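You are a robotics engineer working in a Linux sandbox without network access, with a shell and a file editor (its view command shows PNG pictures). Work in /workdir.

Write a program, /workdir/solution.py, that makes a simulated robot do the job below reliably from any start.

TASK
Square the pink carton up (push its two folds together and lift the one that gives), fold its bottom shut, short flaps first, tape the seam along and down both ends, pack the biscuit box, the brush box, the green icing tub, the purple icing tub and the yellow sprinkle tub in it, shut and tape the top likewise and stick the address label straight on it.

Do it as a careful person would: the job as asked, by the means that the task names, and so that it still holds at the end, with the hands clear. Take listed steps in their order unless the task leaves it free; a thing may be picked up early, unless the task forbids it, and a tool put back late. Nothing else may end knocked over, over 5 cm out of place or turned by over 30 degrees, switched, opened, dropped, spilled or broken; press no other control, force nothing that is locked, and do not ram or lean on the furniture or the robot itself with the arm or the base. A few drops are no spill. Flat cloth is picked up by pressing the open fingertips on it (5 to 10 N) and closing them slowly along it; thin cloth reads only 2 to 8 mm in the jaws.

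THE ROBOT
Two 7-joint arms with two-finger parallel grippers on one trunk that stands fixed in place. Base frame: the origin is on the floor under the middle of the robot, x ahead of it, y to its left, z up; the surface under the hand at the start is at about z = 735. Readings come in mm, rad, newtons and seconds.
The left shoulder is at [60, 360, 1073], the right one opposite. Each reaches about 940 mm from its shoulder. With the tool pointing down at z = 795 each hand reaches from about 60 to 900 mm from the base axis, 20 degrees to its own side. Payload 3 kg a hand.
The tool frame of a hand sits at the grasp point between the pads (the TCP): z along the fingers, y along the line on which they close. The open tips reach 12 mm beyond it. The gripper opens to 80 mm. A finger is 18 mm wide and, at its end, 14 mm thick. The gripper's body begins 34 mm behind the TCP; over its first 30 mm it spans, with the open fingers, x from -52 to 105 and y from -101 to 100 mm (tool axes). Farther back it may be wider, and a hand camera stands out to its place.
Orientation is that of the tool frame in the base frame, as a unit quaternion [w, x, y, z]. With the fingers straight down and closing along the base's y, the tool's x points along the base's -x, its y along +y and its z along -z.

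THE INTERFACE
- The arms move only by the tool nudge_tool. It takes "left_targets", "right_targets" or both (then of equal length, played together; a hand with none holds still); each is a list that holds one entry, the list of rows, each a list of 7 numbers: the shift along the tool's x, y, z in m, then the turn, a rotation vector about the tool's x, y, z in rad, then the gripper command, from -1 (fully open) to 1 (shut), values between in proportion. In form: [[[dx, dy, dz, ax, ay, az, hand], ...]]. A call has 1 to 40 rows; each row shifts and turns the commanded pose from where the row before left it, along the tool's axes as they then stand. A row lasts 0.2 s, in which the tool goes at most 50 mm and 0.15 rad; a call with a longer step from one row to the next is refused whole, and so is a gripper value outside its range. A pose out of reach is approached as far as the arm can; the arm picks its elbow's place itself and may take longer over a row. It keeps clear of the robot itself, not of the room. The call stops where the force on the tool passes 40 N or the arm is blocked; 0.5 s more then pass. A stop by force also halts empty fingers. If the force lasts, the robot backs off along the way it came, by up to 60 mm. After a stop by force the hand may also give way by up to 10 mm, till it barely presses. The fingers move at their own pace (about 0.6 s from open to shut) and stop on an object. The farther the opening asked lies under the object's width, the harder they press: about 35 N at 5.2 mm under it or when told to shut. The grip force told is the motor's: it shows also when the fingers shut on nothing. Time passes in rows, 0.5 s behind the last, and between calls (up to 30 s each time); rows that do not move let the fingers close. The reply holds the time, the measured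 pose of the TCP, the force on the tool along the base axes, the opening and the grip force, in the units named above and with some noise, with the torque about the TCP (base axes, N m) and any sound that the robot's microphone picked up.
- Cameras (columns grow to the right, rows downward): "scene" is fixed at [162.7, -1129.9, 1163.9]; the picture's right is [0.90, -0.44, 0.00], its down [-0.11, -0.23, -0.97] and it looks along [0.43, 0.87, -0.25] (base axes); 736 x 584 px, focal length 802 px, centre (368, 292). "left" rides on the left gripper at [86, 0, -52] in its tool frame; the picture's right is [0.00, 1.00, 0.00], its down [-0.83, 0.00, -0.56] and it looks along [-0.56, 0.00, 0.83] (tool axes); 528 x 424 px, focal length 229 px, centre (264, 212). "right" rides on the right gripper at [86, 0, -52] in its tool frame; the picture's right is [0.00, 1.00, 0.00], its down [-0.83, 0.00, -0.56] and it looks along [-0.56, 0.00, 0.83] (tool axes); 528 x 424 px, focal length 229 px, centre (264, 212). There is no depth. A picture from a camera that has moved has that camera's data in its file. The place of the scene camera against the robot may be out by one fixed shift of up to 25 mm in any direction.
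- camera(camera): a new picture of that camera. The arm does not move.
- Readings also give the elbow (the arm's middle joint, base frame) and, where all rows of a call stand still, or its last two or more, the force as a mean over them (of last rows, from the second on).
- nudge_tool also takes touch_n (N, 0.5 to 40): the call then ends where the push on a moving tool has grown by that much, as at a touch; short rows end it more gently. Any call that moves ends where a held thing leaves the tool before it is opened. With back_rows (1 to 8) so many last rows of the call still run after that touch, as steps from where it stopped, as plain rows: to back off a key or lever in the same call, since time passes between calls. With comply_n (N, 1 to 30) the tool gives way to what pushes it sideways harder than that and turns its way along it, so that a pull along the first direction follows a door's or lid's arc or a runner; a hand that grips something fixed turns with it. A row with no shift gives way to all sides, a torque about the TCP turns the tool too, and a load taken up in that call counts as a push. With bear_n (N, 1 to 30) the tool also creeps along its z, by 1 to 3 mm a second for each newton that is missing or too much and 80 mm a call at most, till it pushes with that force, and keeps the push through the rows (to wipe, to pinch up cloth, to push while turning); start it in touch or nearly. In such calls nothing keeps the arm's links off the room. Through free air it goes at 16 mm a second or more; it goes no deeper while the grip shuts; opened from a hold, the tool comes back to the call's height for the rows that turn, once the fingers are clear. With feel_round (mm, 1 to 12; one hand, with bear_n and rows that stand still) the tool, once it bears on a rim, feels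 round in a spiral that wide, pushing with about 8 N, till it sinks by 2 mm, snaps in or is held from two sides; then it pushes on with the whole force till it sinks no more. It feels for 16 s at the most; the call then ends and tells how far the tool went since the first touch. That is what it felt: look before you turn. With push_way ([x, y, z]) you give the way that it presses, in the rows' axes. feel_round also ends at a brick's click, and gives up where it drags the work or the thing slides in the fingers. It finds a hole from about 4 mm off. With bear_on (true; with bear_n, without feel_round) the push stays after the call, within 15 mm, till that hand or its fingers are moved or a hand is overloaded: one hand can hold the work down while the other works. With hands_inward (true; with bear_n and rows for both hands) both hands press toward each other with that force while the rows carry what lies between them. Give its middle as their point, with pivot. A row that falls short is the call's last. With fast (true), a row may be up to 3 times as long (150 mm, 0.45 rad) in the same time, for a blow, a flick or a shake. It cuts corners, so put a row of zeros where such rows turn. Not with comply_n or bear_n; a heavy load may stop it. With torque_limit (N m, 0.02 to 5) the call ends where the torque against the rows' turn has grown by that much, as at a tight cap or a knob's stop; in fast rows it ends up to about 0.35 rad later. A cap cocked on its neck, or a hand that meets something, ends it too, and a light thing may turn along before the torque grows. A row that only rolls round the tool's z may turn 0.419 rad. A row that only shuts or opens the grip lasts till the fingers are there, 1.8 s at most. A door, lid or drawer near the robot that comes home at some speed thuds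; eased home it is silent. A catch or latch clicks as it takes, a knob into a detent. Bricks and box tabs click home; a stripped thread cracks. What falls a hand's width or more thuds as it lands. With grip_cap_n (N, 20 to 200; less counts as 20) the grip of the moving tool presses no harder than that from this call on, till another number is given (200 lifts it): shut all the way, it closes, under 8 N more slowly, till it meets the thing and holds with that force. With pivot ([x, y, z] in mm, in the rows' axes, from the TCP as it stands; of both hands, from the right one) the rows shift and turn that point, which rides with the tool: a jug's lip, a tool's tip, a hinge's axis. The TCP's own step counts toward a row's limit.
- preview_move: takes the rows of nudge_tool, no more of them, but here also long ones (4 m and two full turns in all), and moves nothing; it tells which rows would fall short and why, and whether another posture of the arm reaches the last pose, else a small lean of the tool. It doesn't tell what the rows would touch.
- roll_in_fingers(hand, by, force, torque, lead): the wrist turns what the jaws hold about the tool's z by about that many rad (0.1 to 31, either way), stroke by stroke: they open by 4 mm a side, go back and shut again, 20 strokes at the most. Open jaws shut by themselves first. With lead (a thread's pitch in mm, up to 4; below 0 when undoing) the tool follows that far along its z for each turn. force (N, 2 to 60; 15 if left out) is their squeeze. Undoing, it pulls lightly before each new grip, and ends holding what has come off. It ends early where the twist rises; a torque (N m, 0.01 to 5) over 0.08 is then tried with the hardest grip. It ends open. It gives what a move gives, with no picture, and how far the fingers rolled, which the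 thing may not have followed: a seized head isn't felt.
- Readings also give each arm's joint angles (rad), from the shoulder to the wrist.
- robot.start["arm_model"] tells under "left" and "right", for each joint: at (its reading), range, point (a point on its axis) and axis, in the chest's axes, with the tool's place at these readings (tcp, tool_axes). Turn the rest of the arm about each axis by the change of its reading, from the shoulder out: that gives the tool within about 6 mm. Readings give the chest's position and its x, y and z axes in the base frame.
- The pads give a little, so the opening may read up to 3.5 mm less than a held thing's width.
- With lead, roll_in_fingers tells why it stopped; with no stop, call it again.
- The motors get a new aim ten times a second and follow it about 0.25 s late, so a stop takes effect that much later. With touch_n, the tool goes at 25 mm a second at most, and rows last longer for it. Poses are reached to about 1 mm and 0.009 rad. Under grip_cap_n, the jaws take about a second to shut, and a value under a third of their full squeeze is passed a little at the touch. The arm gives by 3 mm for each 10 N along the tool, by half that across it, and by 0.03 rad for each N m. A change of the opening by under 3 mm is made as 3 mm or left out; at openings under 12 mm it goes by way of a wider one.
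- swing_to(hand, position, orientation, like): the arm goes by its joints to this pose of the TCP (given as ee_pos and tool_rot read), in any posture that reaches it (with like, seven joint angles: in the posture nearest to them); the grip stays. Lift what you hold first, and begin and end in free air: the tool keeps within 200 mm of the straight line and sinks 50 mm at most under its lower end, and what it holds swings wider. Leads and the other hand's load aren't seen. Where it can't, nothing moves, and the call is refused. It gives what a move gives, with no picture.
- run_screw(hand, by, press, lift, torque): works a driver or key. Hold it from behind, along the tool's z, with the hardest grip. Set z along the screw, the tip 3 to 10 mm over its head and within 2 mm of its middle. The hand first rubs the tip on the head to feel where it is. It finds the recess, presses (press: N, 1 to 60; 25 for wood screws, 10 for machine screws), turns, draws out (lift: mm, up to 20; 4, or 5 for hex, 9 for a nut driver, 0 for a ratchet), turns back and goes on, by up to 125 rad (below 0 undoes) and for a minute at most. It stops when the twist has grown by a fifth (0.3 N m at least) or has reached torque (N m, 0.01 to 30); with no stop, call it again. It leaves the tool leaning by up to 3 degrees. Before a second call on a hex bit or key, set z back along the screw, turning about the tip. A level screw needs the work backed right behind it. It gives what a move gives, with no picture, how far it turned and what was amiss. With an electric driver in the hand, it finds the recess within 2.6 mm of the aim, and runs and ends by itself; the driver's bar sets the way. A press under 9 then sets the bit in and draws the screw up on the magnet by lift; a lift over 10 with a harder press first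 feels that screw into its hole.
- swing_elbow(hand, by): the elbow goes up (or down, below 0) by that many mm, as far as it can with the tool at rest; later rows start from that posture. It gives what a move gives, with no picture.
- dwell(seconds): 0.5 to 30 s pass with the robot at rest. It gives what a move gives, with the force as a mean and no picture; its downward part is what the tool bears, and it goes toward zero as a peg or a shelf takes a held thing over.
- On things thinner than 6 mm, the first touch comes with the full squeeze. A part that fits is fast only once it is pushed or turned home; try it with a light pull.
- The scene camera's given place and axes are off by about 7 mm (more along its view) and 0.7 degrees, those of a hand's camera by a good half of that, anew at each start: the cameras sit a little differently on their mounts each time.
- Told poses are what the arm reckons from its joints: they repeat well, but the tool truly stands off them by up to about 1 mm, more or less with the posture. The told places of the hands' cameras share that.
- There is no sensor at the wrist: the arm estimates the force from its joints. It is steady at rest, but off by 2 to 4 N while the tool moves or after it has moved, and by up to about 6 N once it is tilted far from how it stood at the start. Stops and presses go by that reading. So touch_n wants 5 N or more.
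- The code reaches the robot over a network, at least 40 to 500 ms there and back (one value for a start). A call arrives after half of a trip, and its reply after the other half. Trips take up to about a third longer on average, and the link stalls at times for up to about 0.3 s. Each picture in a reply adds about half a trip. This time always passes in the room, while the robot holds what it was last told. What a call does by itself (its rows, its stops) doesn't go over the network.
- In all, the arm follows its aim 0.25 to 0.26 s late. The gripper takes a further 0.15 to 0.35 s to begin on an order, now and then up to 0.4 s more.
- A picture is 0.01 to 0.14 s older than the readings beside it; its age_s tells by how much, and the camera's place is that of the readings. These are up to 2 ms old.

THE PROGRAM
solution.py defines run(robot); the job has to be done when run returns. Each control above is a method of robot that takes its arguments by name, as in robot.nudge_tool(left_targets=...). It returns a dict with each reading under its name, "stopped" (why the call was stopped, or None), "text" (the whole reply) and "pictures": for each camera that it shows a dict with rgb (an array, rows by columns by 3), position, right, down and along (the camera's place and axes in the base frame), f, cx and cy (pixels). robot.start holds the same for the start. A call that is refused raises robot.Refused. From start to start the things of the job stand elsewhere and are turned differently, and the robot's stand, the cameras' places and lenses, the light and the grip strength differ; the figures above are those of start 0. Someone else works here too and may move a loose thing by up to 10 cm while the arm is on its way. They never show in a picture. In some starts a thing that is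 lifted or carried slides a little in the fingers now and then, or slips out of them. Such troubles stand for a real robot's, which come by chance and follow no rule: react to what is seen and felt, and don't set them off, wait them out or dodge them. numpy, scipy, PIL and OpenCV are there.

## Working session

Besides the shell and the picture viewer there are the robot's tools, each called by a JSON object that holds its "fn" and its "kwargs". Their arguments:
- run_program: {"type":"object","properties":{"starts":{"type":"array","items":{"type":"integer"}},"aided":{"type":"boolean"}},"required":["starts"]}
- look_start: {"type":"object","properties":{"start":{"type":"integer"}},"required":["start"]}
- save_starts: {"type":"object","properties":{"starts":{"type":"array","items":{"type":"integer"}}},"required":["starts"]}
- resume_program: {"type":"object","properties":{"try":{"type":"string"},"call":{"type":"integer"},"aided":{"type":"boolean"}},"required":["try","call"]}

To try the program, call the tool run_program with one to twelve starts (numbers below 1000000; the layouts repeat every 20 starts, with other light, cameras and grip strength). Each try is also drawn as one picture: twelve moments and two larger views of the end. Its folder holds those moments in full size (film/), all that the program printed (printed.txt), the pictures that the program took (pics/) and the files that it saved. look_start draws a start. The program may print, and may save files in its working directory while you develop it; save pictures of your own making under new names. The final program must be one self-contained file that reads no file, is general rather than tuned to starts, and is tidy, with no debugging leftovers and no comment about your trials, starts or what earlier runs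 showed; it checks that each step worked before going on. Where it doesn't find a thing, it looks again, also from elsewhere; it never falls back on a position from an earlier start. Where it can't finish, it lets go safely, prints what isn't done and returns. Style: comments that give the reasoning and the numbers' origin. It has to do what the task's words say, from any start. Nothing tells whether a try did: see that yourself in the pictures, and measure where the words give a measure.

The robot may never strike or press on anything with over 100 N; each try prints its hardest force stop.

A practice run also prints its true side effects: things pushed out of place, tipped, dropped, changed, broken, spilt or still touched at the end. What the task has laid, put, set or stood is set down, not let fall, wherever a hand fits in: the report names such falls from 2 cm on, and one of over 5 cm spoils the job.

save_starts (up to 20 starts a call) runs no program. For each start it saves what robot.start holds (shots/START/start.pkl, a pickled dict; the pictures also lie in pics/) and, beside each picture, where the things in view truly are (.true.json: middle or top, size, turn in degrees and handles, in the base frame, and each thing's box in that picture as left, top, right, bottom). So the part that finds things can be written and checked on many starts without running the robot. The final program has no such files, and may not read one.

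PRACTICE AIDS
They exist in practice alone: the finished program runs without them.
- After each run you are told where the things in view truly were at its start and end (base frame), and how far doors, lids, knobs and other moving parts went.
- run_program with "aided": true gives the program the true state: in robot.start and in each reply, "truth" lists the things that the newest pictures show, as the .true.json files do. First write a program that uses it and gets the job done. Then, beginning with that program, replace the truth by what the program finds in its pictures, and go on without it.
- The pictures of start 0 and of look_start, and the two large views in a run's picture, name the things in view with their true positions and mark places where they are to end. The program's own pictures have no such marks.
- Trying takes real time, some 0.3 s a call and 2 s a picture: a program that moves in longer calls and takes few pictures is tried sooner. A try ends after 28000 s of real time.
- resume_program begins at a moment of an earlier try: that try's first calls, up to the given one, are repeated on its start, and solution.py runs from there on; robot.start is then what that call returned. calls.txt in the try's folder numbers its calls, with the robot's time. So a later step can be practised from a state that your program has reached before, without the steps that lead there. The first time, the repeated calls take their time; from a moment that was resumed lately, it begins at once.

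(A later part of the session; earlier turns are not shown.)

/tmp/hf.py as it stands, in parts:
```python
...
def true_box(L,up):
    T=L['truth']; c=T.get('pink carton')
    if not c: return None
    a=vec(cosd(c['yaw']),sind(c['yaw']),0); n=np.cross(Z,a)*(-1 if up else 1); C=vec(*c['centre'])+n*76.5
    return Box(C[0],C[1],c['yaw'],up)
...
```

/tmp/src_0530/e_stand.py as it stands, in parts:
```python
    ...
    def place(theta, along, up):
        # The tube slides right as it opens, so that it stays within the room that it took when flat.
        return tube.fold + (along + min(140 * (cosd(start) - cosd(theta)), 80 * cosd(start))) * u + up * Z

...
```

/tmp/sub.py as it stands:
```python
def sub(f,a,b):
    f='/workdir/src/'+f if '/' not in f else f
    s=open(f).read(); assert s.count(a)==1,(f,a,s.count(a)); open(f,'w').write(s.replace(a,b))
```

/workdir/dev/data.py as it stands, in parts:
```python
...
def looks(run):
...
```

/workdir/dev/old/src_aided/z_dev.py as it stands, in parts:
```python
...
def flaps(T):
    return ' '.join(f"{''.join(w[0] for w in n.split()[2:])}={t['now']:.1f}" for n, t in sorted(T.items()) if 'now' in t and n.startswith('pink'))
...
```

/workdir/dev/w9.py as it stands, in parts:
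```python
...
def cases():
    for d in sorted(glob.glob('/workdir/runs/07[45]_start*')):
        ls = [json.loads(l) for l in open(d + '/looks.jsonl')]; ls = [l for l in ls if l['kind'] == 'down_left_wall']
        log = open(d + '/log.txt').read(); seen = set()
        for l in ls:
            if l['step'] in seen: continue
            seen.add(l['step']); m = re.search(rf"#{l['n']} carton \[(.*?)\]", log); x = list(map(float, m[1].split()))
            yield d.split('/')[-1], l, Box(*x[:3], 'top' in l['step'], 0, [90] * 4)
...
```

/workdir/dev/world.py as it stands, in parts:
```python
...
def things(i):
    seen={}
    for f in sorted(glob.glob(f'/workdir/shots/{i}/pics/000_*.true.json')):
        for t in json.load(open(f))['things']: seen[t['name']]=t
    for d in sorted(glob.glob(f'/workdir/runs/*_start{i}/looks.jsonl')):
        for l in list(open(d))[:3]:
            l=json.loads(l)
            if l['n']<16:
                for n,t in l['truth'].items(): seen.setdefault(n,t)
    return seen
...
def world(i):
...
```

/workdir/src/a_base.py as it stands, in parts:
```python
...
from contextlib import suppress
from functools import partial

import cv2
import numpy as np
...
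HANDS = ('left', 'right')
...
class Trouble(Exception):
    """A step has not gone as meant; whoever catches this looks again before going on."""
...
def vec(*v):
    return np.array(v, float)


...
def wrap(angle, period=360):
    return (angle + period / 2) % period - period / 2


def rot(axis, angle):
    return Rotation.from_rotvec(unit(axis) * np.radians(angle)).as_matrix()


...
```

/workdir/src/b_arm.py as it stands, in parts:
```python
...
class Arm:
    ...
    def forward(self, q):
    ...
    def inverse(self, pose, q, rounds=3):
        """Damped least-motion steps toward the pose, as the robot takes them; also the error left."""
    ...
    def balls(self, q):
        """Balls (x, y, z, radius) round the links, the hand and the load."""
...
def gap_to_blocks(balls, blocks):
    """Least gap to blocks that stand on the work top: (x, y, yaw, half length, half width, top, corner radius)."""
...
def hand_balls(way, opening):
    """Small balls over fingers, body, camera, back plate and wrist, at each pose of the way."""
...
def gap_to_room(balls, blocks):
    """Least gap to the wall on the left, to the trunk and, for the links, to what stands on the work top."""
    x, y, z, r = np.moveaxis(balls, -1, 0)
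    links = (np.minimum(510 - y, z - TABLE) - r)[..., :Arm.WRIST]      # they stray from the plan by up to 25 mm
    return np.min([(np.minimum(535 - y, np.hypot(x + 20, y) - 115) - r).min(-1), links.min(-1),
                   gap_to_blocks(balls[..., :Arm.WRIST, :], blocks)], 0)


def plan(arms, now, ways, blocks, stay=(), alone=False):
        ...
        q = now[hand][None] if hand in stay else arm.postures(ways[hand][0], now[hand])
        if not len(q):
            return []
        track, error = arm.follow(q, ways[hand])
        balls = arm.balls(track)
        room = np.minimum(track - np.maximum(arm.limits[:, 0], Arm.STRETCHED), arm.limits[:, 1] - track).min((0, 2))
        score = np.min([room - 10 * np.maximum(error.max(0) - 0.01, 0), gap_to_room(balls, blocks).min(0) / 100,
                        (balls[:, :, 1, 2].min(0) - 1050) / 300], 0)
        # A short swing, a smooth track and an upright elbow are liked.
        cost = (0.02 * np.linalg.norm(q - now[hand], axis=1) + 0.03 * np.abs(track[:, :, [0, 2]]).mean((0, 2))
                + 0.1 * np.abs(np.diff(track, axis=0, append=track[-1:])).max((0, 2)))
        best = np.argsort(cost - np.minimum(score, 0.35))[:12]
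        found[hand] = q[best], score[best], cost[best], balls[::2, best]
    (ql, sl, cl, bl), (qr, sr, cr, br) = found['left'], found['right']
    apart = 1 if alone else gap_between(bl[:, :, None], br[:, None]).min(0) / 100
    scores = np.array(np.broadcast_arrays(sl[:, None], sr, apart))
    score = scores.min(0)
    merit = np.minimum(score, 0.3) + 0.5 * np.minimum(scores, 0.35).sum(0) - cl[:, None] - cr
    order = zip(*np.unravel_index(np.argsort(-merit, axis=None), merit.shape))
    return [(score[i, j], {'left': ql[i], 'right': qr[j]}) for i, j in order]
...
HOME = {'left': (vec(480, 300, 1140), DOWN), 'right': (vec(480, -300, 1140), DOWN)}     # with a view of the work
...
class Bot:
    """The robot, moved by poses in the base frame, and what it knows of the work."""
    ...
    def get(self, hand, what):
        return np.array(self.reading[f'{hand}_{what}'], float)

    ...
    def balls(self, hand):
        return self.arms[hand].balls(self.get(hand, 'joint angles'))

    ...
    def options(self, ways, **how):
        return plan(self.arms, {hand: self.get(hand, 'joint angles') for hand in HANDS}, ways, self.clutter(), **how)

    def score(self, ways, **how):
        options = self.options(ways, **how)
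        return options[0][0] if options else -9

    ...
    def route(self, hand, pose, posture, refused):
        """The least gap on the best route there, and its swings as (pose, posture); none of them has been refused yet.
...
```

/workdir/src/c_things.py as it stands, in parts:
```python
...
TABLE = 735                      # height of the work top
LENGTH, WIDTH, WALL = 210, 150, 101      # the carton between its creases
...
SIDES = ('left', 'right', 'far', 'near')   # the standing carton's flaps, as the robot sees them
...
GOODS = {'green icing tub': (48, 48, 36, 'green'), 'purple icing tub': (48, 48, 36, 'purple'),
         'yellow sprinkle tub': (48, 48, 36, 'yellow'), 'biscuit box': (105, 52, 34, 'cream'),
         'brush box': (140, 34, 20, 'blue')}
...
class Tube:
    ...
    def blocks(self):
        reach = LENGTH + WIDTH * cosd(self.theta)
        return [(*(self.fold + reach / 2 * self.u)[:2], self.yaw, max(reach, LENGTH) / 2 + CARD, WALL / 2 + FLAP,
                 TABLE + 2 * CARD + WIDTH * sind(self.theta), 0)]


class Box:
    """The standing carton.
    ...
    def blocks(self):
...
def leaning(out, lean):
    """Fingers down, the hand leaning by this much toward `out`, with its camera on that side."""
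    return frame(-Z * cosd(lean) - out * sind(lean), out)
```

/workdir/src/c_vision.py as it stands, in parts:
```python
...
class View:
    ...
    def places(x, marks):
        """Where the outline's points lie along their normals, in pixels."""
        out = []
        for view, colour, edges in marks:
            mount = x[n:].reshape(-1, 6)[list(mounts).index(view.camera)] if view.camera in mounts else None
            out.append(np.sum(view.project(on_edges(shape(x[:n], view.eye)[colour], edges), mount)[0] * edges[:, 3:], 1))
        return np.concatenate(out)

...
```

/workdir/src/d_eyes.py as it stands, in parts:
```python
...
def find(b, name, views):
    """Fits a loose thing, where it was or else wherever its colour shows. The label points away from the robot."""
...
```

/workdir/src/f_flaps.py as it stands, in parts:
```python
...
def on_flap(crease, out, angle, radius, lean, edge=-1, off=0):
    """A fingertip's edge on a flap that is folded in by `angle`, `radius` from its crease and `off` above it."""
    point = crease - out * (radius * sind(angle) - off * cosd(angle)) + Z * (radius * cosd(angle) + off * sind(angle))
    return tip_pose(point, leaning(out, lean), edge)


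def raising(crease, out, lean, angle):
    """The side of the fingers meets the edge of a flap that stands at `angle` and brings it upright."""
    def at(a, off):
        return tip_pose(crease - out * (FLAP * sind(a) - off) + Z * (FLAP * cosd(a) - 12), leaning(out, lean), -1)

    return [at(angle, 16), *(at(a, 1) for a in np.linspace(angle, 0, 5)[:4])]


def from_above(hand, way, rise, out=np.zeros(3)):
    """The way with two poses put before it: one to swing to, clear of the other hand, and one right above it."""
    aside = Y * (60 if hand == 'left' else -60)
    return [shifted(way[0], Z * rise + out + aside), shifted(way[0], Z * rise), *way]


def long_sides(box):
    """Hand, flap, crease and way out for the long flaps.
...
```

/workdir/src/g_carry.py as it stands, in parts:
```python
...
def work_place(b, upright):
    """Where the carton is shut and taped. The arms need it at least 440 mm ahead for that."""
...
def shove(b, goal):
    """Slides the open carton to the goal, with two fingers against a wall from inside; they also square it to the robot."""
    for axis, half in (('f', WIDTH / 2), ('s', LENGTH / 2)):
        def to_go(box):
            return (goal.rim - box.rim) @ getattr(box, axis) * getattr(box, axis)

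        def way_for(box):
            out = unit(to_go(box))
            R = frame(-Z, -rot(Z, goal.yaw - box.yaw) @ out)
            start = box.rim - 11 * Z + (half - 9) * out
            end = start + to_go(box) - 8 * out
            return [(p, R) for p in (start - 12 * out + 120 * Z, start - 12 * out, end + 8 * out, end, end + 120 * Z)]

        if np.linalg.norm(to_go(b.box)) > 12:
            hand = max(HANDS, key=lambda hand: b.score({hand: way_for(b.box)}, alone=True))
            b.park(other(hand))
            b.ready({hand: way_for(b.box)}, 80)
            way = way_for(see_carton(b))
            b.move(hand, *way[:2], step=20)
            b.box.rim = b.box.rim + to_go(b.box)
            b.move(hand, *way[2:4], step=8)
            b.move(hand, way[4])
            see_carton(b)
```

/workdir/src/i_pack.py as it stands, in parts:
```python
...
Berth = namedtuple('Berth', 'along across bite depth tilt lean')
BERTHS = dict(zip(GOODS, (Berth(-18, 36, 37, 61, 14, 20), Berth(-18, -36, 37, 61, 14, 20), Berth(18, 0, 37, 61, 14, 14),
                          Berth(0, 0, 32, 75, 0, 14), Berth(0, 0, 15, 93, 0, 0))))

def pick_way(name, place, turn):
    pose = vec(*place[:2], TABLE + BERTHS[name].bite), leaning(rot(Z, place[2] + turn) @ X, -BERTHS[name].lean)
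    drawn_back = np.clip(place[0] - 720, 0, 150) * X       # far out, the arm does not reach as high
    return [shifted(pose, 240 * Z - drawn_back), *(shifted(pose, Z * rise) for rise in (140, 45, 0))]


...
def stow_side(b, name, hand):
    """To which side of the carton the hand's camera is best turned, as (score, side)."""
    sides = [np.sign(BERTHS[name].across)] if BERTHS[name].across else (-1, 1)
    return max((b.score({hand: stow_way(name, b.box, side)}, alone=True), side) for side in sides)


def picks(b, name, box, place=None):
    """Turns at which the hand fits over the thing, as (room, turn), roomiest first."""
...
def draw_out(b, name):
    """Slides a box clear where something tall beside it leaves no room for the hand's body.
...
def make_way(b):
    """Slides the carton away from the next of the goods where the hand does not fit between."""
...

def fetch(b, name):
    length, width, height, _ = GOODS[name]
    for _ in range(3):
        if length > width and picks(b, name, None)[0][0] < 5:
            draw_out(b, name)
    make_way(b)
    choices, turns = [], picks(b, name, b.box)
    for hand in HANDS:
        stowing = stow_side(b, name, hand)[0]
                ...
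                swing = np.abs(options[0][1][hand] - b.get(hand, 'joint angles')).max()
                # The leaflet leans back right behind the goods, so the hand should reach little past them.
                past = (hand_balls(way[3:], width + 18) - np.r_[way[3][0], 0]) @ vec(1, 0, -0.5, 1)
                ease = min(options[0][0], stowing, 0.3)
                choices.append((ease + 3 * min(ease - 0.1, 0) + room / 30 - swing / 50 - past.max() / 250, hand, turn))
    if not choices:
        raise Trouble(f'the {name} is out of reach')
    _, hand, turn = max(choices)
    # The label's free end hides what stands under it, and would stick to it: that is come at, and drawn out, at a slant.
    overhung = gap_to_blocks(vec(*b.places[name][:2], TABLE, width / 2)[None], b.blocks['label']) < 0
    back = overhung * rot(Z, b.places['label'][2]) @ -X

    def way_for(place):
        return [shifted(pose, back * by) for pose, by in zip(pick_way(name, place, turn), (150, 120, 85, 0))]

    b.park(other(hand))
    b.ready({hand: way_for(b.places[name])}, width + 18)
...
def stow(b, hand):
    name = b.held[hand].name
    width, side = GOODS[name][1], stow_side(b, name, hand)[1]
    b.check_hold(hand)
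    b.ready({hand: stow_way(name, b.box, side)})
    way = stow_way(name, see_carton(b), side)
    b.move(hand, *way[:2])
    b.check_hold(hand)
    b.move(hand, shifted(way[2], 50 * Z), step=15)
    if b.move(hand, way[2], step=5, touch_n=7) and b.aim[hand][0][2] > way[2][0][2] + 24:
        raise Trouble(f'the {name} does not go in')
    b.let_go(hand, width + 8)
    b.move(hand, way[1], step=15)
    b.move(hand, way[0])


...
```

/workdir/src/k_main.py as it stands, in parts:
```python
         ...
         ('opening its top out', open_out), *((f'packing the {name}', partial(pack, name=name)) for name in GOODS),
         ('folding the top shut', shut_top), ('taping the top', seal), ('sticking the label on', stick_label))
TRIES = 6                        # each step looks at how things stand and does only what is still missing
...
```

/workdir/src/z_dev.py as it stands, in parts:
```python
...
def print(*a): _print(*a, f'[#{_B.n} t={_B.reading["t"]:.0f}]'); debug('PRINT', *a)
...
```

```bash
cd /workdir && cat > /tmp/a7.py <<'E'
exec(open('/workdir/dev/world.py').read())
np.set_printoptions(precision=2)
b=world(6)
for x,y in ((400,-55),(412,-65),(423,-55),(440,-55),(460,-55),(500,-55)):
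  for kind in ('splay','fold'):
    b.box=Box(x,y,89,True,0,[0,0,0,0] if kind=='splay' else [92,92,-72,-70]); b.blocks['carton']=b.box.blocks()
    box=b.box
    if kind=='splay': ways={hand: from_above(hand, [on_flap(crease, out, a, 60, 12, 1) for a in (8, *np.linspace(-10, -118, 10))], 60, 50 * out) for hand, flap, crease, out in long_sides(box)}
    else:
        ways={}
        for hand, flap, crease, out in long_sides(box):
            way = raising(crease, out, 0, min(box.flaps[flap] - 4, 0))
            way += [on_flap(crease, out, a, r, lean, -1, 2) for a, r, lean in ((10, 56, 2), (20, 54, 5), (35, 50, 9), (50, 46, 13), (65, 42, 16), (74, 40, 16))]
            ways[hand] = from_above(hand, way + [on_flap(crease, out, 92, 25, 18, 1, 2)], 110)
    for h in HANDS:
        b.aim[h]=HOME[h]; b.reading[h+'_joint angles']=b.arms[h].inverse(HOME[h],b.arms[h].zero[None],20)[0][0]
    o=b.options(ways); arm=b.arms['right']
    b.reading['left_joint angles']=o[0][1]['left']; seen=[]
    for s,p in o:
        q=p['right']
        if any(np.abs(q-r).max()<0.6 for r in seen): continue
        seen.append(q); g,r=b.route('right',ways['right'][0],q,[])
        tr=np.linspace(b.get('right','joint angles'),q,16); B=arm.balls(tr)
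        print(x,kind,round(s,2),q,'gap',round(g),len(r),'blocks',gap_to_blocks(B,b.blocks['carton']).min().round(),'room',gap_to_room(B,[]).min().round(),'z',arm.forward(tr)[0][:,2].min().round())
        if len(seen)>1: break
E
python3 /tmp/a7.py
cat > /tmp/a8.py <<'E'
exec(open('/workdir/dev/world.py').read())
b=world(12); name='yellow sprinkle tub'; b.box=work_place(b,True); width=48
print({n:p.round() for n,p in b.places.items()})
for room,turn in sorted(picks(b,name,b.box),key=lambda t:t[1]):
    way=pick_way(name,b.places[name],turn)
    print(turn,round(wrap(turn+88)),round(room),[round(b.score({h:way},alone=True),2) for h in HANDS], round(((hand_balls(way[3:], width + 18) - np.r_[way[3][0], 0]) @ vec(1, 0, -0.5, 1)).max()))
E
python3 /tmp/a8.py; ls -d runs/*start12 runs/*start112
```

```text
400 splay 0.09 [-1.21  1.52  2.01  2.91 -1.34  1.65  1.73] gap -84 2 blocks -44.0 room 97.0 z 813.0
400 splay 0.04 [ 1.16 -0.76 -0.45  3.   -0.66  0.81  1.27] gap 25 1 blocks 50.0 room 101.0 z 972.0
400 fold 0.1 [-1.22  1.49  2.04  2.94 -1.1   1.58  1.76] gap -74 2 blocks -37.0 room 67.0 z 819.0
400 fold 0.0 [ 1.24 -0.86 -0.42  3.04 -0.39  0.96  1.2 ] gap 25 1 blocks 92.0 room 80.0 z 970.0
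412 splay 0.13 [-1.24  1.56  2.    2.9  -1.36  1.68  1.68] gap -87 2 blocks -48.0 room 105.0 z 811.0
412 splay 0.03 [ 1.01 -0.72 -0.34  3.01 -0.55  0.75  1.15] gap 25 1 blocks 50.0 room 102.0 z 972.0
412 fold 0.1 [-1.25  1.53  2.02  2.94 -1.12  1.62  1.72] gap -75 2 blocks -29.0 room 75.0 z 818.0
412 fold 0.0 [ 1.2  -0.86 -0.45  3.03 -0.41  0.96  1.16] gap 25 1 blocks 92.0 room 90.0 z 970.0
423 splay 0.15 [-1.2   1.51  1.98  2.86 -1.37  1.65  1.68] gap -87 2 blocks -44.0 room 115.0 z 810.0
423 splay 0.08 [ 1.15 -0.69 -0.49  2.95 -0.67  0.77  1.23] gap 25 1 blocks 50.0 room 111.0 z 972.0
423 fold 0.14 [-1.22  1.49  2.    2.9  -1.13  1.59  1.72] gap -76 2 blocks -27.0 room 85.0 z 817.0
423 fold 0.04 [ 0.52 -0.77  0.38  3.    0.34  0.91  0.6 ] gap 25 1 blocks 92.0 room 37.0 z 970.0
440 splay 0.19 [-1.2   1.51  1.95  2.83 -1.4   1.65  1.65] gap -88 2 blocks -42.0 room 128.0 z 808.0
440 splay 0.12 [ 1.15 -0.64 -0.52  2.92 -0.68  0.74  1.2 ] gap 25 1 blocks 50.0 room 120.0 z 972.0
440 fold 0.17 [-1.21  1.49  1.98  2.86 -1.15  1.6   1.69] gap -77 2 blocks -21.0 room 98.0 z 816.0
440 fold 0.07 [ 0.49 -0.71  0.36  2.97  0.31  0.88  0.58] gap 25 1 blocks 92.0 room 49.0 z 970.0
460 splay 0.16 [ 1.15 -0.58 -0.56  2.88 -0.68  0.72  1.17] gap 25 1 blocks 50.0 room 131.0 z 972.0
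460 splay 0.19 [-1.19  1.5   1.93  2.78 -1.42  1.64  1.62] gap -89 2 blocks -41.0 room 143.0 z 806.0
460 fold 0.22 [-1.21  1.48  1.96  2.82 -1.18  1.6   1.65] gap -78 2 blocks -19.0 room 113.0 z 816.0
460 fold 0.11 [ 0.34 -0.67  0.47  2.93  0.38  0.87  0.48] gap 25 1 blocks 92.0 room 44.0 z 970.0
500 splay 0.25 [ 1.18 -0.47 -0.64  2.79 -0.66  0.67  1.1 ] gap 25 1 blocks 50.0 room 154.0 z 972.0
500 splay 0.21 [ 0.47 -0.4   0.13  2.82 -0.13  0.55  0.72] gap 25 1 blocks 50.0 room 111.0 z 972.0
500 fold 0.25 [-1.19  1.47  1.91  2.73 -1.22  1.61  1.58] gap -79 2 blocks -17.0 room 144.0 z 814.0
500 fold 0.21 [-0.01 -0.63  0.74  2.83  0.54  0.89  0.28] gap 25 1 blocks 92.0 room 48.0 z 970.0
{'green icing tub': array([ 635., -241.,  -98.]), 'purple icing tub': array([547., 243., 167.]), 'yellow sprinkle tub': array([845.,  29.,  88.]), 'biscuit box': array([745.,  45., -90.]), 'brush box': array([ 736., -158.,  -98.]), 'label': array([770., 215.,   4.])}
0 88 15 [np.float64(-2.52), np.float64(-2.1)] 82
15 103 15 [np.float64(-2.85), np.float64(-2.18)] 86
30 118 15 [np.float64(-2.74), np.float64(-2.54)] 83
45 133 15 [np.float64(-3.34), np.float64(-2.99)] 74
60 148 15 [-9, np.float64(-3.24)] 59
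75 163 15 [np.float64(-3.24), -9] 45
90 178 15 [np.float64(-3.34), -9] 44
105 -167 15 [np.float64(-3.06), -9] 46
120 -152 15 [np.float64(-2.82), -9] 55
135 -137 15 [np.float64(-2.58), -9] 70
150 -122 15 [np.float64(-2.05), -9] 81
165 -107 15 [np.float64(-1.83), -9] 86
180 -92 15 [np.float64(-1.47), -9] 84
195 -77 15 [np.float64(-1.16), np.float64(-2.97)] 78
210 -62 15 [np.float64(-2.58), np.float64(-2.31)] 71
225 -47 15 [np.float64(-0.62), np.float64(-2.18)] 57
240 -32 15 [np.float64(-0.49), np.float64(-1.97)] 43
255 -17 15 [np.float64(-0.3), np.float64(-1.44)] 52
270 -2 15 [np.float64(-0.38), np.float64(-1.45)] 55
285 13 15 [np.float64(-0.65), np.float64(-1.2)] 53
300 28 15 [np.float64(-1.04), np.float64(-1.4)] 46
315 43 15 [np.float64(-1.43), np.float64(-1.14)] 53
330 58 15 [np.float64(-1.78), np.float64(-1.5)] 68
345 73 15 [np.float64(-1.89), np.float64(-1.78)] 77
runs/075_start112ls: cannot access 'runs/*start12': No such file or directory
```

```bash
cd /workdir && cat > /tmp/a9.py <<'E'
exec(open('/tmp/hf.py').read().split('ims=[]')[0])
for run in sorted(glob.glob('/workdir/runs/07[58]_*')):
    out={}
    for l in open(run+'/looks.jsonl'):
        L=json.loads(l)
        if L.get('step') =='folding the top shut' and L['kind']=='see_carton':
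            box=true_box(L,True)
            if box is None: continue
            for n in GOODS:
                if n in L['truth']:
                    t=L['truth'][n]; d=vec(*t['centre'])-box.rim; out.setdefault(n,[]).append(f"{d@box.s:4.0f},{d@box.f:3.0f},t{t['tilt']:2.0f}"+(f",y{wrap(t['yaw']-box.yaw+90,180):3.0f}" if 'box' in n else ''))
    txt=open(run+'/log.txt').read()
    first=re.findall(r'inside \S+ .*?True \[ *(-?\d+)',txt)
    fl=re.findall(r'fold_short.*\n(?:.*\n){1,14}?.*carton \[.* 92\.  92\. .*true \[ *(\d+)\. +(\d+)',txt.split('folding the top')[-1] if 0 else txt[txt.find('===== folding the top'):]) if '===== folding the top' in txt else []
    if out: print(run[-3:],first,' | '.join(v[0] for v in out.values()),fl[:1])
E
python3 /tmp/a9.py; sed -n 376,396p runs/078_start135/log.txt | cut -c1-160
```

```text
100 ['-25', '-24', '24', '0', '1']  -27, 34,t 9 |  -27,-35,t 8 |   21,  0,t 8 |   -3,  1,t 0,y  0 |   -0,  0,t 0,y  1 [('95', '94')]
104 ['-22', '-27', '25', '-0', '1']  -24, 36,t 8 |  -28,-38,t 8 |   23, -3,t 8 |   -1, -1,t 1,y  0 |   -0, -1,t 1,y  0 [('96', '94')]
114 ['-23', '-24', '23', '1', '-0']  -26, 34,t 8 |  -28,-39,t 8 |   20, -2,t 7 |   -2,  1,t 0,y  0 |   -4,  1,t 0,y  0 [('94', '93')]
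116 ['-28', '-23', '23', '1', '0']  -28, 36,t 9 |  -29,-34,t 8 |   19, -3,t 6 |   -1, -0,t 1,y  1 |   -5,  1,t 1,y  0 [('95', '94')]
130 ['-25', '-26', '24', '0', '-1']  -25, 36,t 8 |  -30,-36,t 9 |   20, -1,t 8 |   -4, -1,t 0,y  0 |   -5,  2,t 0,y  0 [('96', '93')]
131 ['-23', '-25', '24', '-0', '-1']  -23, 35,t 8 |  -27,-36,t 8 |   22,  3,t 8 |   -2,  1,t 0,y  1 |   -2,  1,t 0,y  0 [('96', '93')]
133 ['-22', '-25', '24', '1', '-0']  -22, 34,t 7 |  -27,-36,t 9 |   23, -1,t 8 |   -2, -0,t 0,y  0 |   -3,  1,t 0,y  0 [('93', '94')]
134 ['-26', '-29', '24', '0', '-0']  -28, 38,t 9 |  -31,-36,t10 |   22, -3,t 8 |   -2,  2,t 0,y  1 |   -1,  1,t 0,y  0 [('93', '94')]
135 ['-31', '-31', '23', '0', '-0']  -35, 36,t 0 |  -34,-34,t 0 |   23,  2,t 8 |   -1,  0,t 0,y  0 |   -2,  2,t 0,y -1 [('104', '82')]
137 ['-25', '-27', '22', '-1', '-0']  -26, 37,t 8 |  -29,-39,t 9 |   21, -0,t 7 |   -2, -1,t 0,y  0 |   -2,  2,t 0,y  0 [('93', '95')]
138 ['-24', '-26', '23', '1', '-1']  -26, 38,t 9 |  -29,-38,t 9 |   20, -4,t 7 |   -2,  1,t 0,y  0 |   -3, -0,t 0,y  0 []
139 ['-25', '-27', '21', '-0', '1']  -25, 35,t 8 |  -28,-36,t 9 |   21,  0,t 7 |   -1,  1,t 0,y  0 |   -1, -1,t 0,y  0 [('96', '93')]
141 ['-26', '-25', '24', '1', '-1']  -28, 36,t 9 |  -28,-36,t 9 |   23,  1,t 8 |   -0,  1,t 0,y  0 |   -3,  2,t 0,y  0 [('93', '95')]
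===== folding the top shut 387 750.7 cpu 31
   #387 work_place [440. -55.] 
#388 755s ready<rest R[ 580 -420 1199] F[1 0 0] w42.6
#389 757s ready<shove L[ 580  420 1200] F[0 0 1] w79.8
#390 759s ready<shove L[421 -95 948] F[0 0 1] w79.8
   #393 carton [438. -12.  79.   1. -72. -73. -72. -71.] 0.84/341 err [ 1.3  0.4 -0.2 -0.6] true [-71. -72. -72. -70.] 
#394 762s shove<shut_top L[421 -94 829] F[1 1 0] w79.8
#395 765s shove<shut_top L[ 412 -140  828] F[1 1 1] w79.8
#396 766s shove<shut_top L[ 412 -140  948] F[0 0 0] w79.8
   #399 carton [413. -51.  89.   1. -72. -73. -72. -71.] 0.86/366 err [ 1.4  0.6 -0.4 -0.4] true [ nan -72. -72. -70.] 
   #402 carton [413. -51.  89.   1. -72. -73. -72. -71.] 0.87/369 err [ 1.3  0.7 -0.4 -0.4] true [ nan -72. -72. -70.] 
   #402 work_place [440. -55.] 
#403 772s ready<begin L[ 412 -140  948] F[0 0 0] w50.0 R[ 580 -420 1200] F[1 0 0] w49.6
#404 774s ready<begin L[418 215 913] F[0 0 0] w50.0
#405 778s ready<begin R[ 408 -316  910] F[ 2 -2  2] w49.6
   #408 carton [413. -50.  89.   0. -72. -73. -72. -71.] 0.78/304 err [ 1.7  0.9 -0.4 -0.9] true [-71. -72. -72. -70.] 
#409 782s begin<fold_short L[418 154 853] F[1 1 0] w50.0 R[ 408 -255  852] F[ 3 -1  0] w49.6
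#410 789s fold_short<shut L[415  20 893] F[1 2 1] w50.0 R[ 412 -122  893] F[ 2 -2  3] w49.6
   #413 carton [413. -52.  88.   1.  44.  44. -71. -70.] 0.68/390 0.68/390 0.68/390 err [ 0.5 -1.6  0.2 -0.2] true [ 46.  45. -72. -70.] 
#414 794s fold_short<shut L[416   6 851] F[0 1 3] w50.0 R[ 411 -109  852] F[2 1 4] w49.6
#415 797s fold_short<shut L[416  28 812] F[ 1 -3  1] w50.0 R[ 410 -130  815] F[3 7 7] w49.6
```

```bash
cd /workdir && cat > /tmp/a10.py <<'E'
exec(open('/tmp/hf.py').read().split('ims=[]')[0])
for run in sorted(glob.glob('/workdir/runs/07[58]_*')):
    prev=None; o=[]
    for l in open(run+'/looks.jsonl'):
        L=json.loads(l); st=L.get('step','')
        if st.endswith('tub') and L['kind']=='see_carton': prev=L
        if st.endswith('tub') and L['kind']=='pack' and prev and st[12:] in L['truth']:
            box=true_box(prev,True); T=prev['truth']
            if box is None: continue
            fl={('L' if (vec(*t['pivot'])-box.rim)@box.s>0 else 'R'):round(t['now']) for n,t in T.items() if n.endswith(('left bottom flap','right bottom flap'))}
            hand=L['cams'][0]; p=vec(*L['reading'][hand+'_ee_pos']); t=L['truth'][st[12:]]; d=vec(*t['centre'])-box.rim
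            held=T.get(st[12:]); h=''
            if held:
                pp=vec(*prev['reading'][hand+'_ee_pos']); h=f"{(vec(*held['centre'])-pp)@box.s:.0f},{held['centre'][2]-pp[2]:.0f}"
            o.append(f"{hand[0]} tcp{(p-box.rim)@box.s:4.0f} in hand {h} -> {d@box.s:4.0f} t{t['tilt']:.0f} {fl if 'green' in st else ''}")
    if o: print(run[-3:],' | '.join(o))
E
python3 /tmp/a10.py
```

```text
100 r tcp -20 in hand -5,-18 ->  -27 t9 {} | l tcp -22 in hand -4,-18 ->  -27 t8  | l tcp  15 in hand 5,-19 ->   21 t8 
104 r tcp -20 in hand -4,-18 ->  -24 t8 {'R': 90} | l tcp -19 in hand -5,-18 ->  -28 t8  | r tcp  16 in hand 5,-18 ->   23 t8 
108 r tcp -18 in hand -5,-18 ->  -23 t8 {'R': 90}
112 r tcp -20 in hand -4,-19 ->  -26 t9 {'R': 90} | l tcp -19 in hand -4,-17 ->  -25 t8 
114 r tcp -21 in hand -4,-18 ->  -26 t8 {} | r tcp -21 in hand -5,-19 ->  -26 t8  | r tcp  17 in hand 5,-18 ->   22 t8  | l tcp 378 in hand -476,-218 ->   22 t8 
116 r tcp -19 in hand -4,-18 ->  -29 t9 {'R': 90} | r tcp -24 in hand -4,-18 ->  -28 t8  | l tcp  15 in hand 5,-19 ->   19 t7 
117 r tcp -20 in hand -5,-20 ->  -28 t9 {'R': 90} | l tcp 376 in hand  ->  200 t0  | l tcp -19 in hand -5,-19 ->  -29 t10  | l tcp  17 in hand 6,-23 ->   23 t9 
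130 r tcp -18 in hand -5,-19 ->  -25 t8 {'R': 90} | r tcp -23 in hand -5,-19 ->  -31 t9  | l tcp  13 in hand 5,-19 ->   19 t8 
131 r tcp -19 in hand -5,-19 ->  -24 t8 {'R': 90} | r tcp -21 in hand -5,-20 ->  -27 t8  | l tcp  17 in hand 4,-18 ->   22 t8 
132 r tcp -23 in hand -5,-19 ->  -32 t0 {} | l tcp -20 in hand -5,-18 ->  -27 t8 
133 r tcp -19 in hand -5,-19 ->  -23 t8 {'R': 90} | l tcp -21 in hand -4,-19 ->  -28 t9  | r tcp  16 in hand 4,-18 ->   23 t8 
134 r tcp -20 in hand -5,-18 ->  -28 t10 {'R': 90} | r tcp -19 in hand -4,-19 ->  -30 t10  | r tcp  17 in hand 4,-19 ->   23 t8 
135 l tcp -22 in hand -4,-18 ->  -35 t0 {'R': 91} | r tcp -21 in hand -5,-19 ->  -34 t0  | l tcp  18 in hand 5,-18 ->   23 t8 
137 r tcp -20 in hand -6,-19 ->  -27 t9 {'R': 90} | l tcp -20 in hand -5,-19 ->  -29 t9  | l tcp  17 in hand 4,-18 ->   21 t7 
138 r tcp -20 in hand -5,-19 ->  -26 t9 {'R': 90} | r tcp -21 in hand -5,-18 ->  -29 t9  | l tcp  17 in hand 5,-18 ->   21 t7 
139 r tcp -18 in hand -4,-19 ->  -26 t8 {'R': 90} | r tcp -20 in hand -4,-18 ->  -29 t9  | l tcp  16 in hand 5,-19 ->   21 t7 
141 l tcp -22 in hand -4,-17 ->  -29 t10 {'R': 90} | r tcp -21 in hand -5,-19 ->  -28 t9  | l tcp  18 in hand 6,-17 ->   23 t8 
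146 r tcp -22 in hand -5,-19 ->  -29 t10 {'L': 90}
```

```bash
cd /workdir && cat dev/fake.py; grep -h "route " runs/078*/log.txt | awk '{print $2, ($4<-30?"<-30":($4<0?"<0":"small"))}' | sort | uniq -c; grep -h -A1 "route .* -[0-9][0-9]" runs/078*/log.txt | grep "^#" | awk '{print $3}' | sort | uniq -c
```

```text
"""Dry run on a robot that only integrates its rows, with the eyes stubbed: finds crashes, tells nothing about physics."""
import sys, random
exec(open('/workdir/dev/world.py').read())
class Fake:
    class Refused(Exception): pass
    def __init__(s,i,p):
        s.start=Rb(i).start; s.p=p; s.rng=random.Random(i)
        s.r={k:v for k,v in s.start.items() if k not in('pictures','truth')}; s.r.update(text='',stopped=None); s.n=0
        s.arms={h:Arm(s.start['arm_model'][h],vec(*s.start['chest position']),sd) for h,sd in zip(HANDS,(1,-1))}
    def pose(s,h):
        w,x,y,z=s.r[h+'_tool_rot']; return vec(*s.r[h+'_ee_pos']),Rotation.from_quat([x,y,z,w]).as_matrix()
    def put(s,h,p,R,q=None):
        x,y,z,w=Rotation.from_matrix(R).as_quat(); s.r[h+'_ee_pos']=p; s.r[h+'_tool_rot']=[w,x,y,z]
        s.r[h+'_joint angles']=s.arms[h].inverse((p,R),np.array([s.r[h+'_joint angles'] if q is None else q]))[0][0]
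    def reply(s,dt,**k): s.n+=1; s.r['t']+=dt; return dict(s.r,**k)
    def nudge_tool(s,**k):
        stop=s.rng.random()<(s.p*10 if 'touch_n' in k else s.p)
        for h in HANDS:
            rows=k.get(h+'_targets',[[]])[0]
            for row in rows[:len(rows)//2] if stop else rows:
                assert np.linalg.norm(row[:3])<=0.05 and np.linalg.norm(row[3:6])<=0.15 and abs(row[6])<=1,row
                p,R=s.pose(h); s.put(h,p+R@vec(*row[:3])*1000,R@Rotation.from_rotvec(row[3:6]).as_matrix()); s.r[h+'_grip_width']=max(40*(1-row[6]),W[0])
        return s.reply(1, **({'stopped':'fake stop'} if stop else {}))
    def swing_to(s,hand,position,orientation,like):
        if s.rng.random()<10*s.p: raise s.Refused('fake')
        w,x,y,z=orientation; s.put(hand,vec(*position),Rotation.from_quat([x,y,z,w]).as_matrix(),like); return s.reply(3)
    def dwell(s,seconds): return s.reply(seconds)
    def camera(s,camera): return dict(s.reply(0.3),pictures={camera:s.start['pictures'][camera]})
W=[10]
_take=Bot.take
def take(s,hand,name,width,balls):
    W[0]=width; _take(s,hand,name,width,balls)
Bot.take=take
def find_carton(b,views):
    if b.tube is None: b.tube=WORLD.tube
    if b.box and FK.rng.random()<0.02: b.box=Box(b.box.rim[0]+40,b.box.rim[1]+40,b.box.yaw,b.box.upright,0,list(b.box.flaps.values())); print('moved')
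    b.blocks['carton']=(b.box or b.tube).blocks(); return True
def find(b,name,views): note(b,name,b.places.get(name,WORLD.places.get(name))); return True
def learn_mounts(b,views): b.lessons=1; b.edge=WORLD.edge
def see_held(b,*a): return np.zeros(3)
def lies_inside(b,n,v): return len(v)==1
_taped=taped
def taped(b): _taped(b); return True
def label_on_top(b): b.home(); return vec(0,0,90) if 'label' in b.packed else None
def make_room(b,flat): return False
_drag=Bot.drag
Bot.drag=lambda *a: None
_co=carry_out
def carry_out(b,words,step):
    print('==',words,FK.n,round(time.time()-T0),flush=True); return _co(b,words,step)
_sample=sample
for a in sys.argv[1:]:
    i,p=a.split(':'); WORLD=world(int(i)); FK=Fake(int(i),float(p)); T0=time.time(); run(FK)
      5 left <0
      5 left small
     80 right <-30
      7 right <0
    104 right small
     59 ready<begin
      1 ready<fetch
     21 ready<rest
      1 ready<stow
```

```bash
cd /workdir && cat > /tmp/e.py <<'E'
exec(open('/tmp/sub.py').read())
sub('b_arm.py', """        # A short swing, a smooth track and an upright elbow are liked.
        cost = (0.02 * np.linalg.norm(q - now[hand], axis=1) + 0.03 * np.abs(track[:, :, [0, 2]]).mean((0, 2))
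                + 0.1 * np.abs(np.diff(track, axis=0, append=track[-1:])).max((0, 2)))
""", """        # A short swing that does not dip on its way from rest, a smooth track and an upright elbow are liked.
        heights = arm.forward(np.linspace(arm.zero, q, 6).reshape(-1, 7))[0][:, 2].reshape(6, -1)
        cost = (0.02 * np.linalg.norm(q - now[hand], axis=1) + np.maximum(heights[::5].min(0) - heights.min(0) - 30, 0) / 300
                + 0.1 * np.abs(np.diff(track, axis=0, append=track[-1:])).max((0, 2))
                + 0.03 * np.abs(track[:, :, [0, 2]]).mean((0, 2)))
""")
sub('i_pack.py', "(Berth(-18, 36, 37, 61, 14, 20), Berth(-18, -36, 37, 61, 14, 20)", "(Berth(-14, 36, 37, 61, 14, 20), Berth(-14, -36, 37, 61, 14, 20)")
sub('g_carry.py', """    for axis, half in (('f', WIDTH / 2), ('s', LENGTH / 2)):
""", """    for axis, half in (('f', WIDTH / 2), ('s', LENGTH / 2), ('f', WIDTH / 2)):
""")
sub('i_pack.py', """def pick_way(name, place, turn):
    pose = vec(*place[:2], TABLE + BERTHS[name].bite), leaning(rot(Z, place[2] + turn) @ X, -BERTHS[name].lean)
""", """def pick_way(name, place, turn, more_lean=0):
    pose = vec(*place[:2], TABLE + BERTHS[name].bite), leaning(rot(Z, place[2] + turn) @ X, -BERTHS[name].lean - more_lean)
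""")
old=open('/workdir/src/i_pack.py').read()
a=old.index("def fetch(b, name):"); c=old.index("    # The label's free end hides")
new='''def best_pick(b, name):
    """The hand, its turn and its added lean for taking a thing. Leaning 9 degrees more gains 35 mm of reach."""
    choices, turns = [], picks(b, name, b.box)
    for hand in HANDS:
        stowing = stow_side(b, name, hand)[0]
        for (room, turn), more_lean in product(turns, (0, 9) if b.places[name][0] > 750 else (0,)):
            way = pick_way(name, b.places[name], turn, more_lean)
            if room >= min(turns[0][0] - 3, 8) and (options := b.options({hand: way}, alone=True)):
                ease = min(options[0][0], stowing, 0.3)
                swing = np.abs(options[0][1][hand] - b.get(hand, 'joint angles')).max()
                # The leaflet leans back right behind the goods, so the hand should reach little past them.
                past = (hand_balls(way[3:], GOODS[name][1] + 18) - np.r_[way[3][0], 0]) @ vec(1, 0, -0.5, 1)
                merit = ease + 3 * min(ease - 0.1, 0) + room / 30 - swing / 50 - past.max() / 250 - more_lean / 35
                choices.append((merit, hand, turn, more_lean))
    if not choices:
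        raise Trouble(f'the {name} is out of reach')
    return max(choices)[1:]


def fetch(b, name):
    length, width, height, _ = GOODS[name]
    for _ in range(3):
        if length > width and picks(b, name, None)[0][0] < 5:
            draw_out(b, name)
    make_way(b)
    hand, *how = best_pick(b, name)
'''
open('/workdir/src/i_pack.py','w').write(old[:a]+new+old[c:].replace("zip(pick_way(name, place, turn), (150","zip(pick_way(name, place, *how), (150"))
sub('a_base.py', "from functools import partial\n", "from functools import partial\nfrom itertools import product\n")
E
python3 /tmp/e.py; cat > /tmp/a4.py <<'E'
exec(open('/workdir/dev/world.py').read())
for i in range(20):
    b=world(i); b.box=work_place(b,True); b.box.flaps.update(left=-70,right=-70,far=-70,near=-70); b.blocks['carton']=b.box.blocks()
    for name in GOODS:
        if name not in b.places: continue
        if b.places[name][0]>750:
            t=time.time(); h,*how=best_pick(b,name); print(i,name[:6],b.places[name].round(),h,how,round(b.score({h:pick_way(name,b.places[name],*how)},alone=True),2),round(time.time()-t,1))
        del b.blocks[name]
E
python3 /tmp/a4.py; cat >> dev/fake.py <<'E'
E
python3 - <<'E'
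s=open('/workdir/dev/fake.py').read()
s=s.replace("_sample=sample\n","""_route=Bot.route
def route(b,hand,pose,posture,refused):
    g,r=_route(b,hand,pose,posture,refused)
    if g<0: import traceback; print('   route',hand,round(g),len(r),[f.name for f in traceback.extract_stack()[-6:-3]],pose[0].round(),posture,b.aim[hand][0].round())
    return g,r
Bot.route=route
""")
open('/workdir/dev/fake.py','w').write(s)
E
(python3 dev/fake.py 6:0 14:0 15:0 18:0 > /tmp/f1.txt 2>&1 &  python3 dev/fake.py 1:0 9:0 13:0 2:0 > /tmp/f2.txt 2>&1; wait); cat /tmp/f1.txt /tmp/f2.txt | grep -v "^==" | cut -c1-200
```

```text
0 green  [ 752. -253.  -94.] right [120, 0] 0.42 2.5
0 biscui [786.  44. -62.] left [0, 0] 0.07 0.5
0 brush  [ 792. -124.  -71.] right [180, 0] 0.23 0.5
2 biscui [ 782.  221. -108.] left [180, 0] 0.42 0.3
3 biscui [783. 119.  71.] left [0, 0] 0.29 0.5
4 biscui [765. 119. -30.] left [180, 0] 0.06 0.3
5 biscui [791. 118.  52.] left [0, 0] 0.32 0.5
5 brush  [781. -79. -85.] right [0, 0] 0.2 0.5
8 biscui [813.  81. 113.] left [180, 0] 0.13 0.5
11 green  [ 801. -210.  -62.] right [45, 0] 0.46 2.2
11 biscui [847.  70. -22.] left [0, 9] 0.16 0.5
11 brush  [ 799.  -85. -105.] right [0, 0] 0.09 0.5
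12 yellow [845.  29.  88.] left [255, 9] 0.09 3.7
13 biscui [769.  68.  90.] left [180, 0] 0.33 0.5
15 biscui [791. 139. -87.] left [180, 0] 0.19 0.3
17 green  [ 792. -231.  -81.] right [30, 0] 0.46 1.5
17 biscui [ 807.   80. -101.] left [0, 0] 0.09 0.3
17 brush  [ 803.  -70. -102.] right [180, 9] 0.11 0.5
The carton is packed, taped and labelled.
   route right -71 2 ['carry_out', 'open_out', 'splay'] [ 300. -183.  972.] [-2.   0.9  2.6  3.  -0.7  0.9  1.2] [ 410. -258. 1026.]
   route right -71 2 ['carry_out', 'open_out', 'splay'] [ 300. -183.  972.] [-2.   0.9  2.6  3.  -0.7  0.9  1.2] [ 410. -258. 1026.]
moved
While opening its top out: the carton has been moved.
   route right -45 2 ['carry_out', 'survey', 'home'] [ 480. -300. 1140.] [-0.1 -0.4  0.2  2.3  0.1  1.2  0.1] [ 300. -183.  987.]
   route right -45 2 ['carry_out', 'survey', 'home'] [ 480. -300. 1140.] [-0.1 -0.4  0.2  2.3  0.1  1.2  0.1] [ 300. -183.  987.]
The carton is packed, taped and labelled.
moved
The carton is packed, taped and labelled.
moved
moved
While taping the bottom: a flap has slipped past the fingers.
The carton is packed, taped and labelled.
The carton is packed, taped and labelled.
moved
While folding the top shut: the carton has been moved.
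The carton is packed, taped and labelled.
The carton is packed, taped and labelled.
The carton is packed, taped and labelled.
```

```bash
cd /workdir && cat > /tmp/a7.py <<'E'
exec(open('/workdir/dev/world.py').read())
np.set_printoptions(precision=1)
b=world(6)
def sides(box,swap):
    if not swap: return long_sides(box)
    return [(hand, flap, box.rim + side * WIDTH / 2 * box.f - side * 38 * box.s, side * box.f) for hand, flap, side in zip(HANDS[::-1], SIDES[2:], (1, -1))]
for up,x,y in ((1,410,-55),(1,440,-95),(1,440,-55),(1,440,-5),(1,500,-55),(1,570,-55),(0,440,-95),(0,440,-5),(0,510,-45),(0,570,-45)):
  o2=[]
  for swap in (0,1):
   for kind in ('splay','fold'):
    b.box=Box(x,y,90,up,0,[0,0,0,0] if kind=='splay' else [92,92,-72,-70]); b.blocks['carton']=b.box.blocks()
    box=b.box
    if kind=='splay': ways={hand: from_above(hand, [on_flap(crease, out, a, 60, 12, 1) for a in (8, *np.linspace(-10, -118, 10))], 60, 50 * out) for hand, flap, crease, out in sides(box,swap)}
    else:
        ways={}
        for hand, flap, crease, out in sides(box,swap):
            way = raising(crease, out, 0, min(box.flaps[flap] - 4, 0))
            way += [on_flap(crease, out, a, r, lean, -1, 2) for a, r, lean in ((10, 56, 2), (20, 54, 5), (35, 50, 9), (50, 46, 13), (65, 42, 16), (74, 40, 16))]
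            ways[hand] = from_above(hand, way + [on_flap(crease, out, 92, 25, 18, 1, 2)], 110)
    for h in HANDS:
        b.aim[h]=HOME[h]; b.reading[h+'_joint angles']=b.arms[h].inverse(HOME[h],b.arms[h].zero[None],20)[0][0]
    s,p=b.options(ways)[0]
    o2.append(f"{s:5.2f} g{min(b.route(h,ways[h][0],p[h],[])[0] for h in HANDS):3.0f}")
  print(up,x,y,o2,p)
E
python3 /tmp/a7.py
```

```text
1 410 -55 [' 0.05 g 25', ' 0.01 g 25', ' 0.12 g 25', '-0.15 g 24'] {'left': array([ 1.2, -0.4, -0.1,  2.8, -0.1,  0.8,  1.1]), 'right': array([-0.7,  0.4,  1.1,  2.1, -0.4,  0.9, -2.5])}
1 440 -95 [' 0.03 g 25', ' 0.00 g 25', ' 0.13 g 25', ' 0.03 g 25'] {'left': array([ 1.2, -0.3, -0.1,  2.6, -0. ,  0.8,  1.1]), 'right': array([-0.8,  0.5,  1.2,  2. , -0.6,  1. , -2.4])}
1 440 -55 [' 0.11 g 25', ' 0.07 g 25', ' 0.16 g 25', ' 0.11 g 25'] {'left': array([ 1.2, -0.4, -0.2,  2.7, -0.1,  0.8,  1.1]), 'right': array([-0.7,  0.6,  1.2,  2. , -0.6,  1. , -2.4])}
1 440 -5 [' 0.22 g 25', ' 0.16 g 25', ' 0.21 g 25', ' 0.13 g 25'] {'left': array([ 0.7, -0.5,  0.2,  2.9,  0.2,  0.8,  0.8]), 'right': array([-0.6,  0.6,  1.1,  1.9, -0.6,  1. , -2.3])}
1 500 -55 [' 0.25 g 25', ' 0.21 g 25', ' 0.16 g 25', ' 0.13 g 25'] {'left': array([ 0.6, -0.3,  0.3,  2.6,  0.1,  0.8,  0.8]), 'right': array([-0.6,  0.7,  1.1,  1.8, -0.7,  1.1, -2.4])}
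1 570 -55 [' 0.27 g 25', ' 0.21 g 25', ' 0.14 g 25', ' 0.19 g 25'] {'left': array([ 0.4, -0.1,  0.3,  2.5,  0. ,  0.8,  0.7]), 'right': array([-0.5,  1.1,  1.3,  1.4, -1.1,  1.4, -2.4])}
0 440 -95 [' 0.07 g 25', ' 0.08 g 25', ' 0.16 g 25', '-0.17 g 25'] {'left': array([ 1.1, -0.4, -0.1,  2.5, -0. ,  1. ,  1.1]), 'right': array([-0.9,  0.4,  1.3,  2. , -0.4,  1.1, -2.6])}
0 440 -5 [' 0.27 g 25', ' 0.06 g 25', ' 0.22 g 25', ' 0.03 g 24'] {'left': array([ 0.7, -0.6,  0.2,  2.7,  0.1,  1. ,  0.8]), 'right': array([-0.6,  0.5,  1.2,  1.9, -0.5,  1.2, -2.4])}
0 510 -45 [' 0.27 g 25', ' 0.17 g 25', ' 0.15 g 25', ' 0.08 g 25'] {'left': array([ 0.6, -0.4,  0.3,  2.5,  0.1,  1. ,  0.7]), 'right': array([-0.6,  0.7,  1.2,  1.6, -0.7,  1.3, -2.4])}
0 570 -45 [' 0.33 g 25', ' 0.11 g 25', ' 0.26 g 25', ' 0.12 g 25'] {'left': array([ 0.5, -0.2,  0.2,  2.4,  0.1,  1. ,  0.7]), 'right': array([-0.4,  1. ,  1.3,  1.3, -0.9,  1.5, -2.4])}
```

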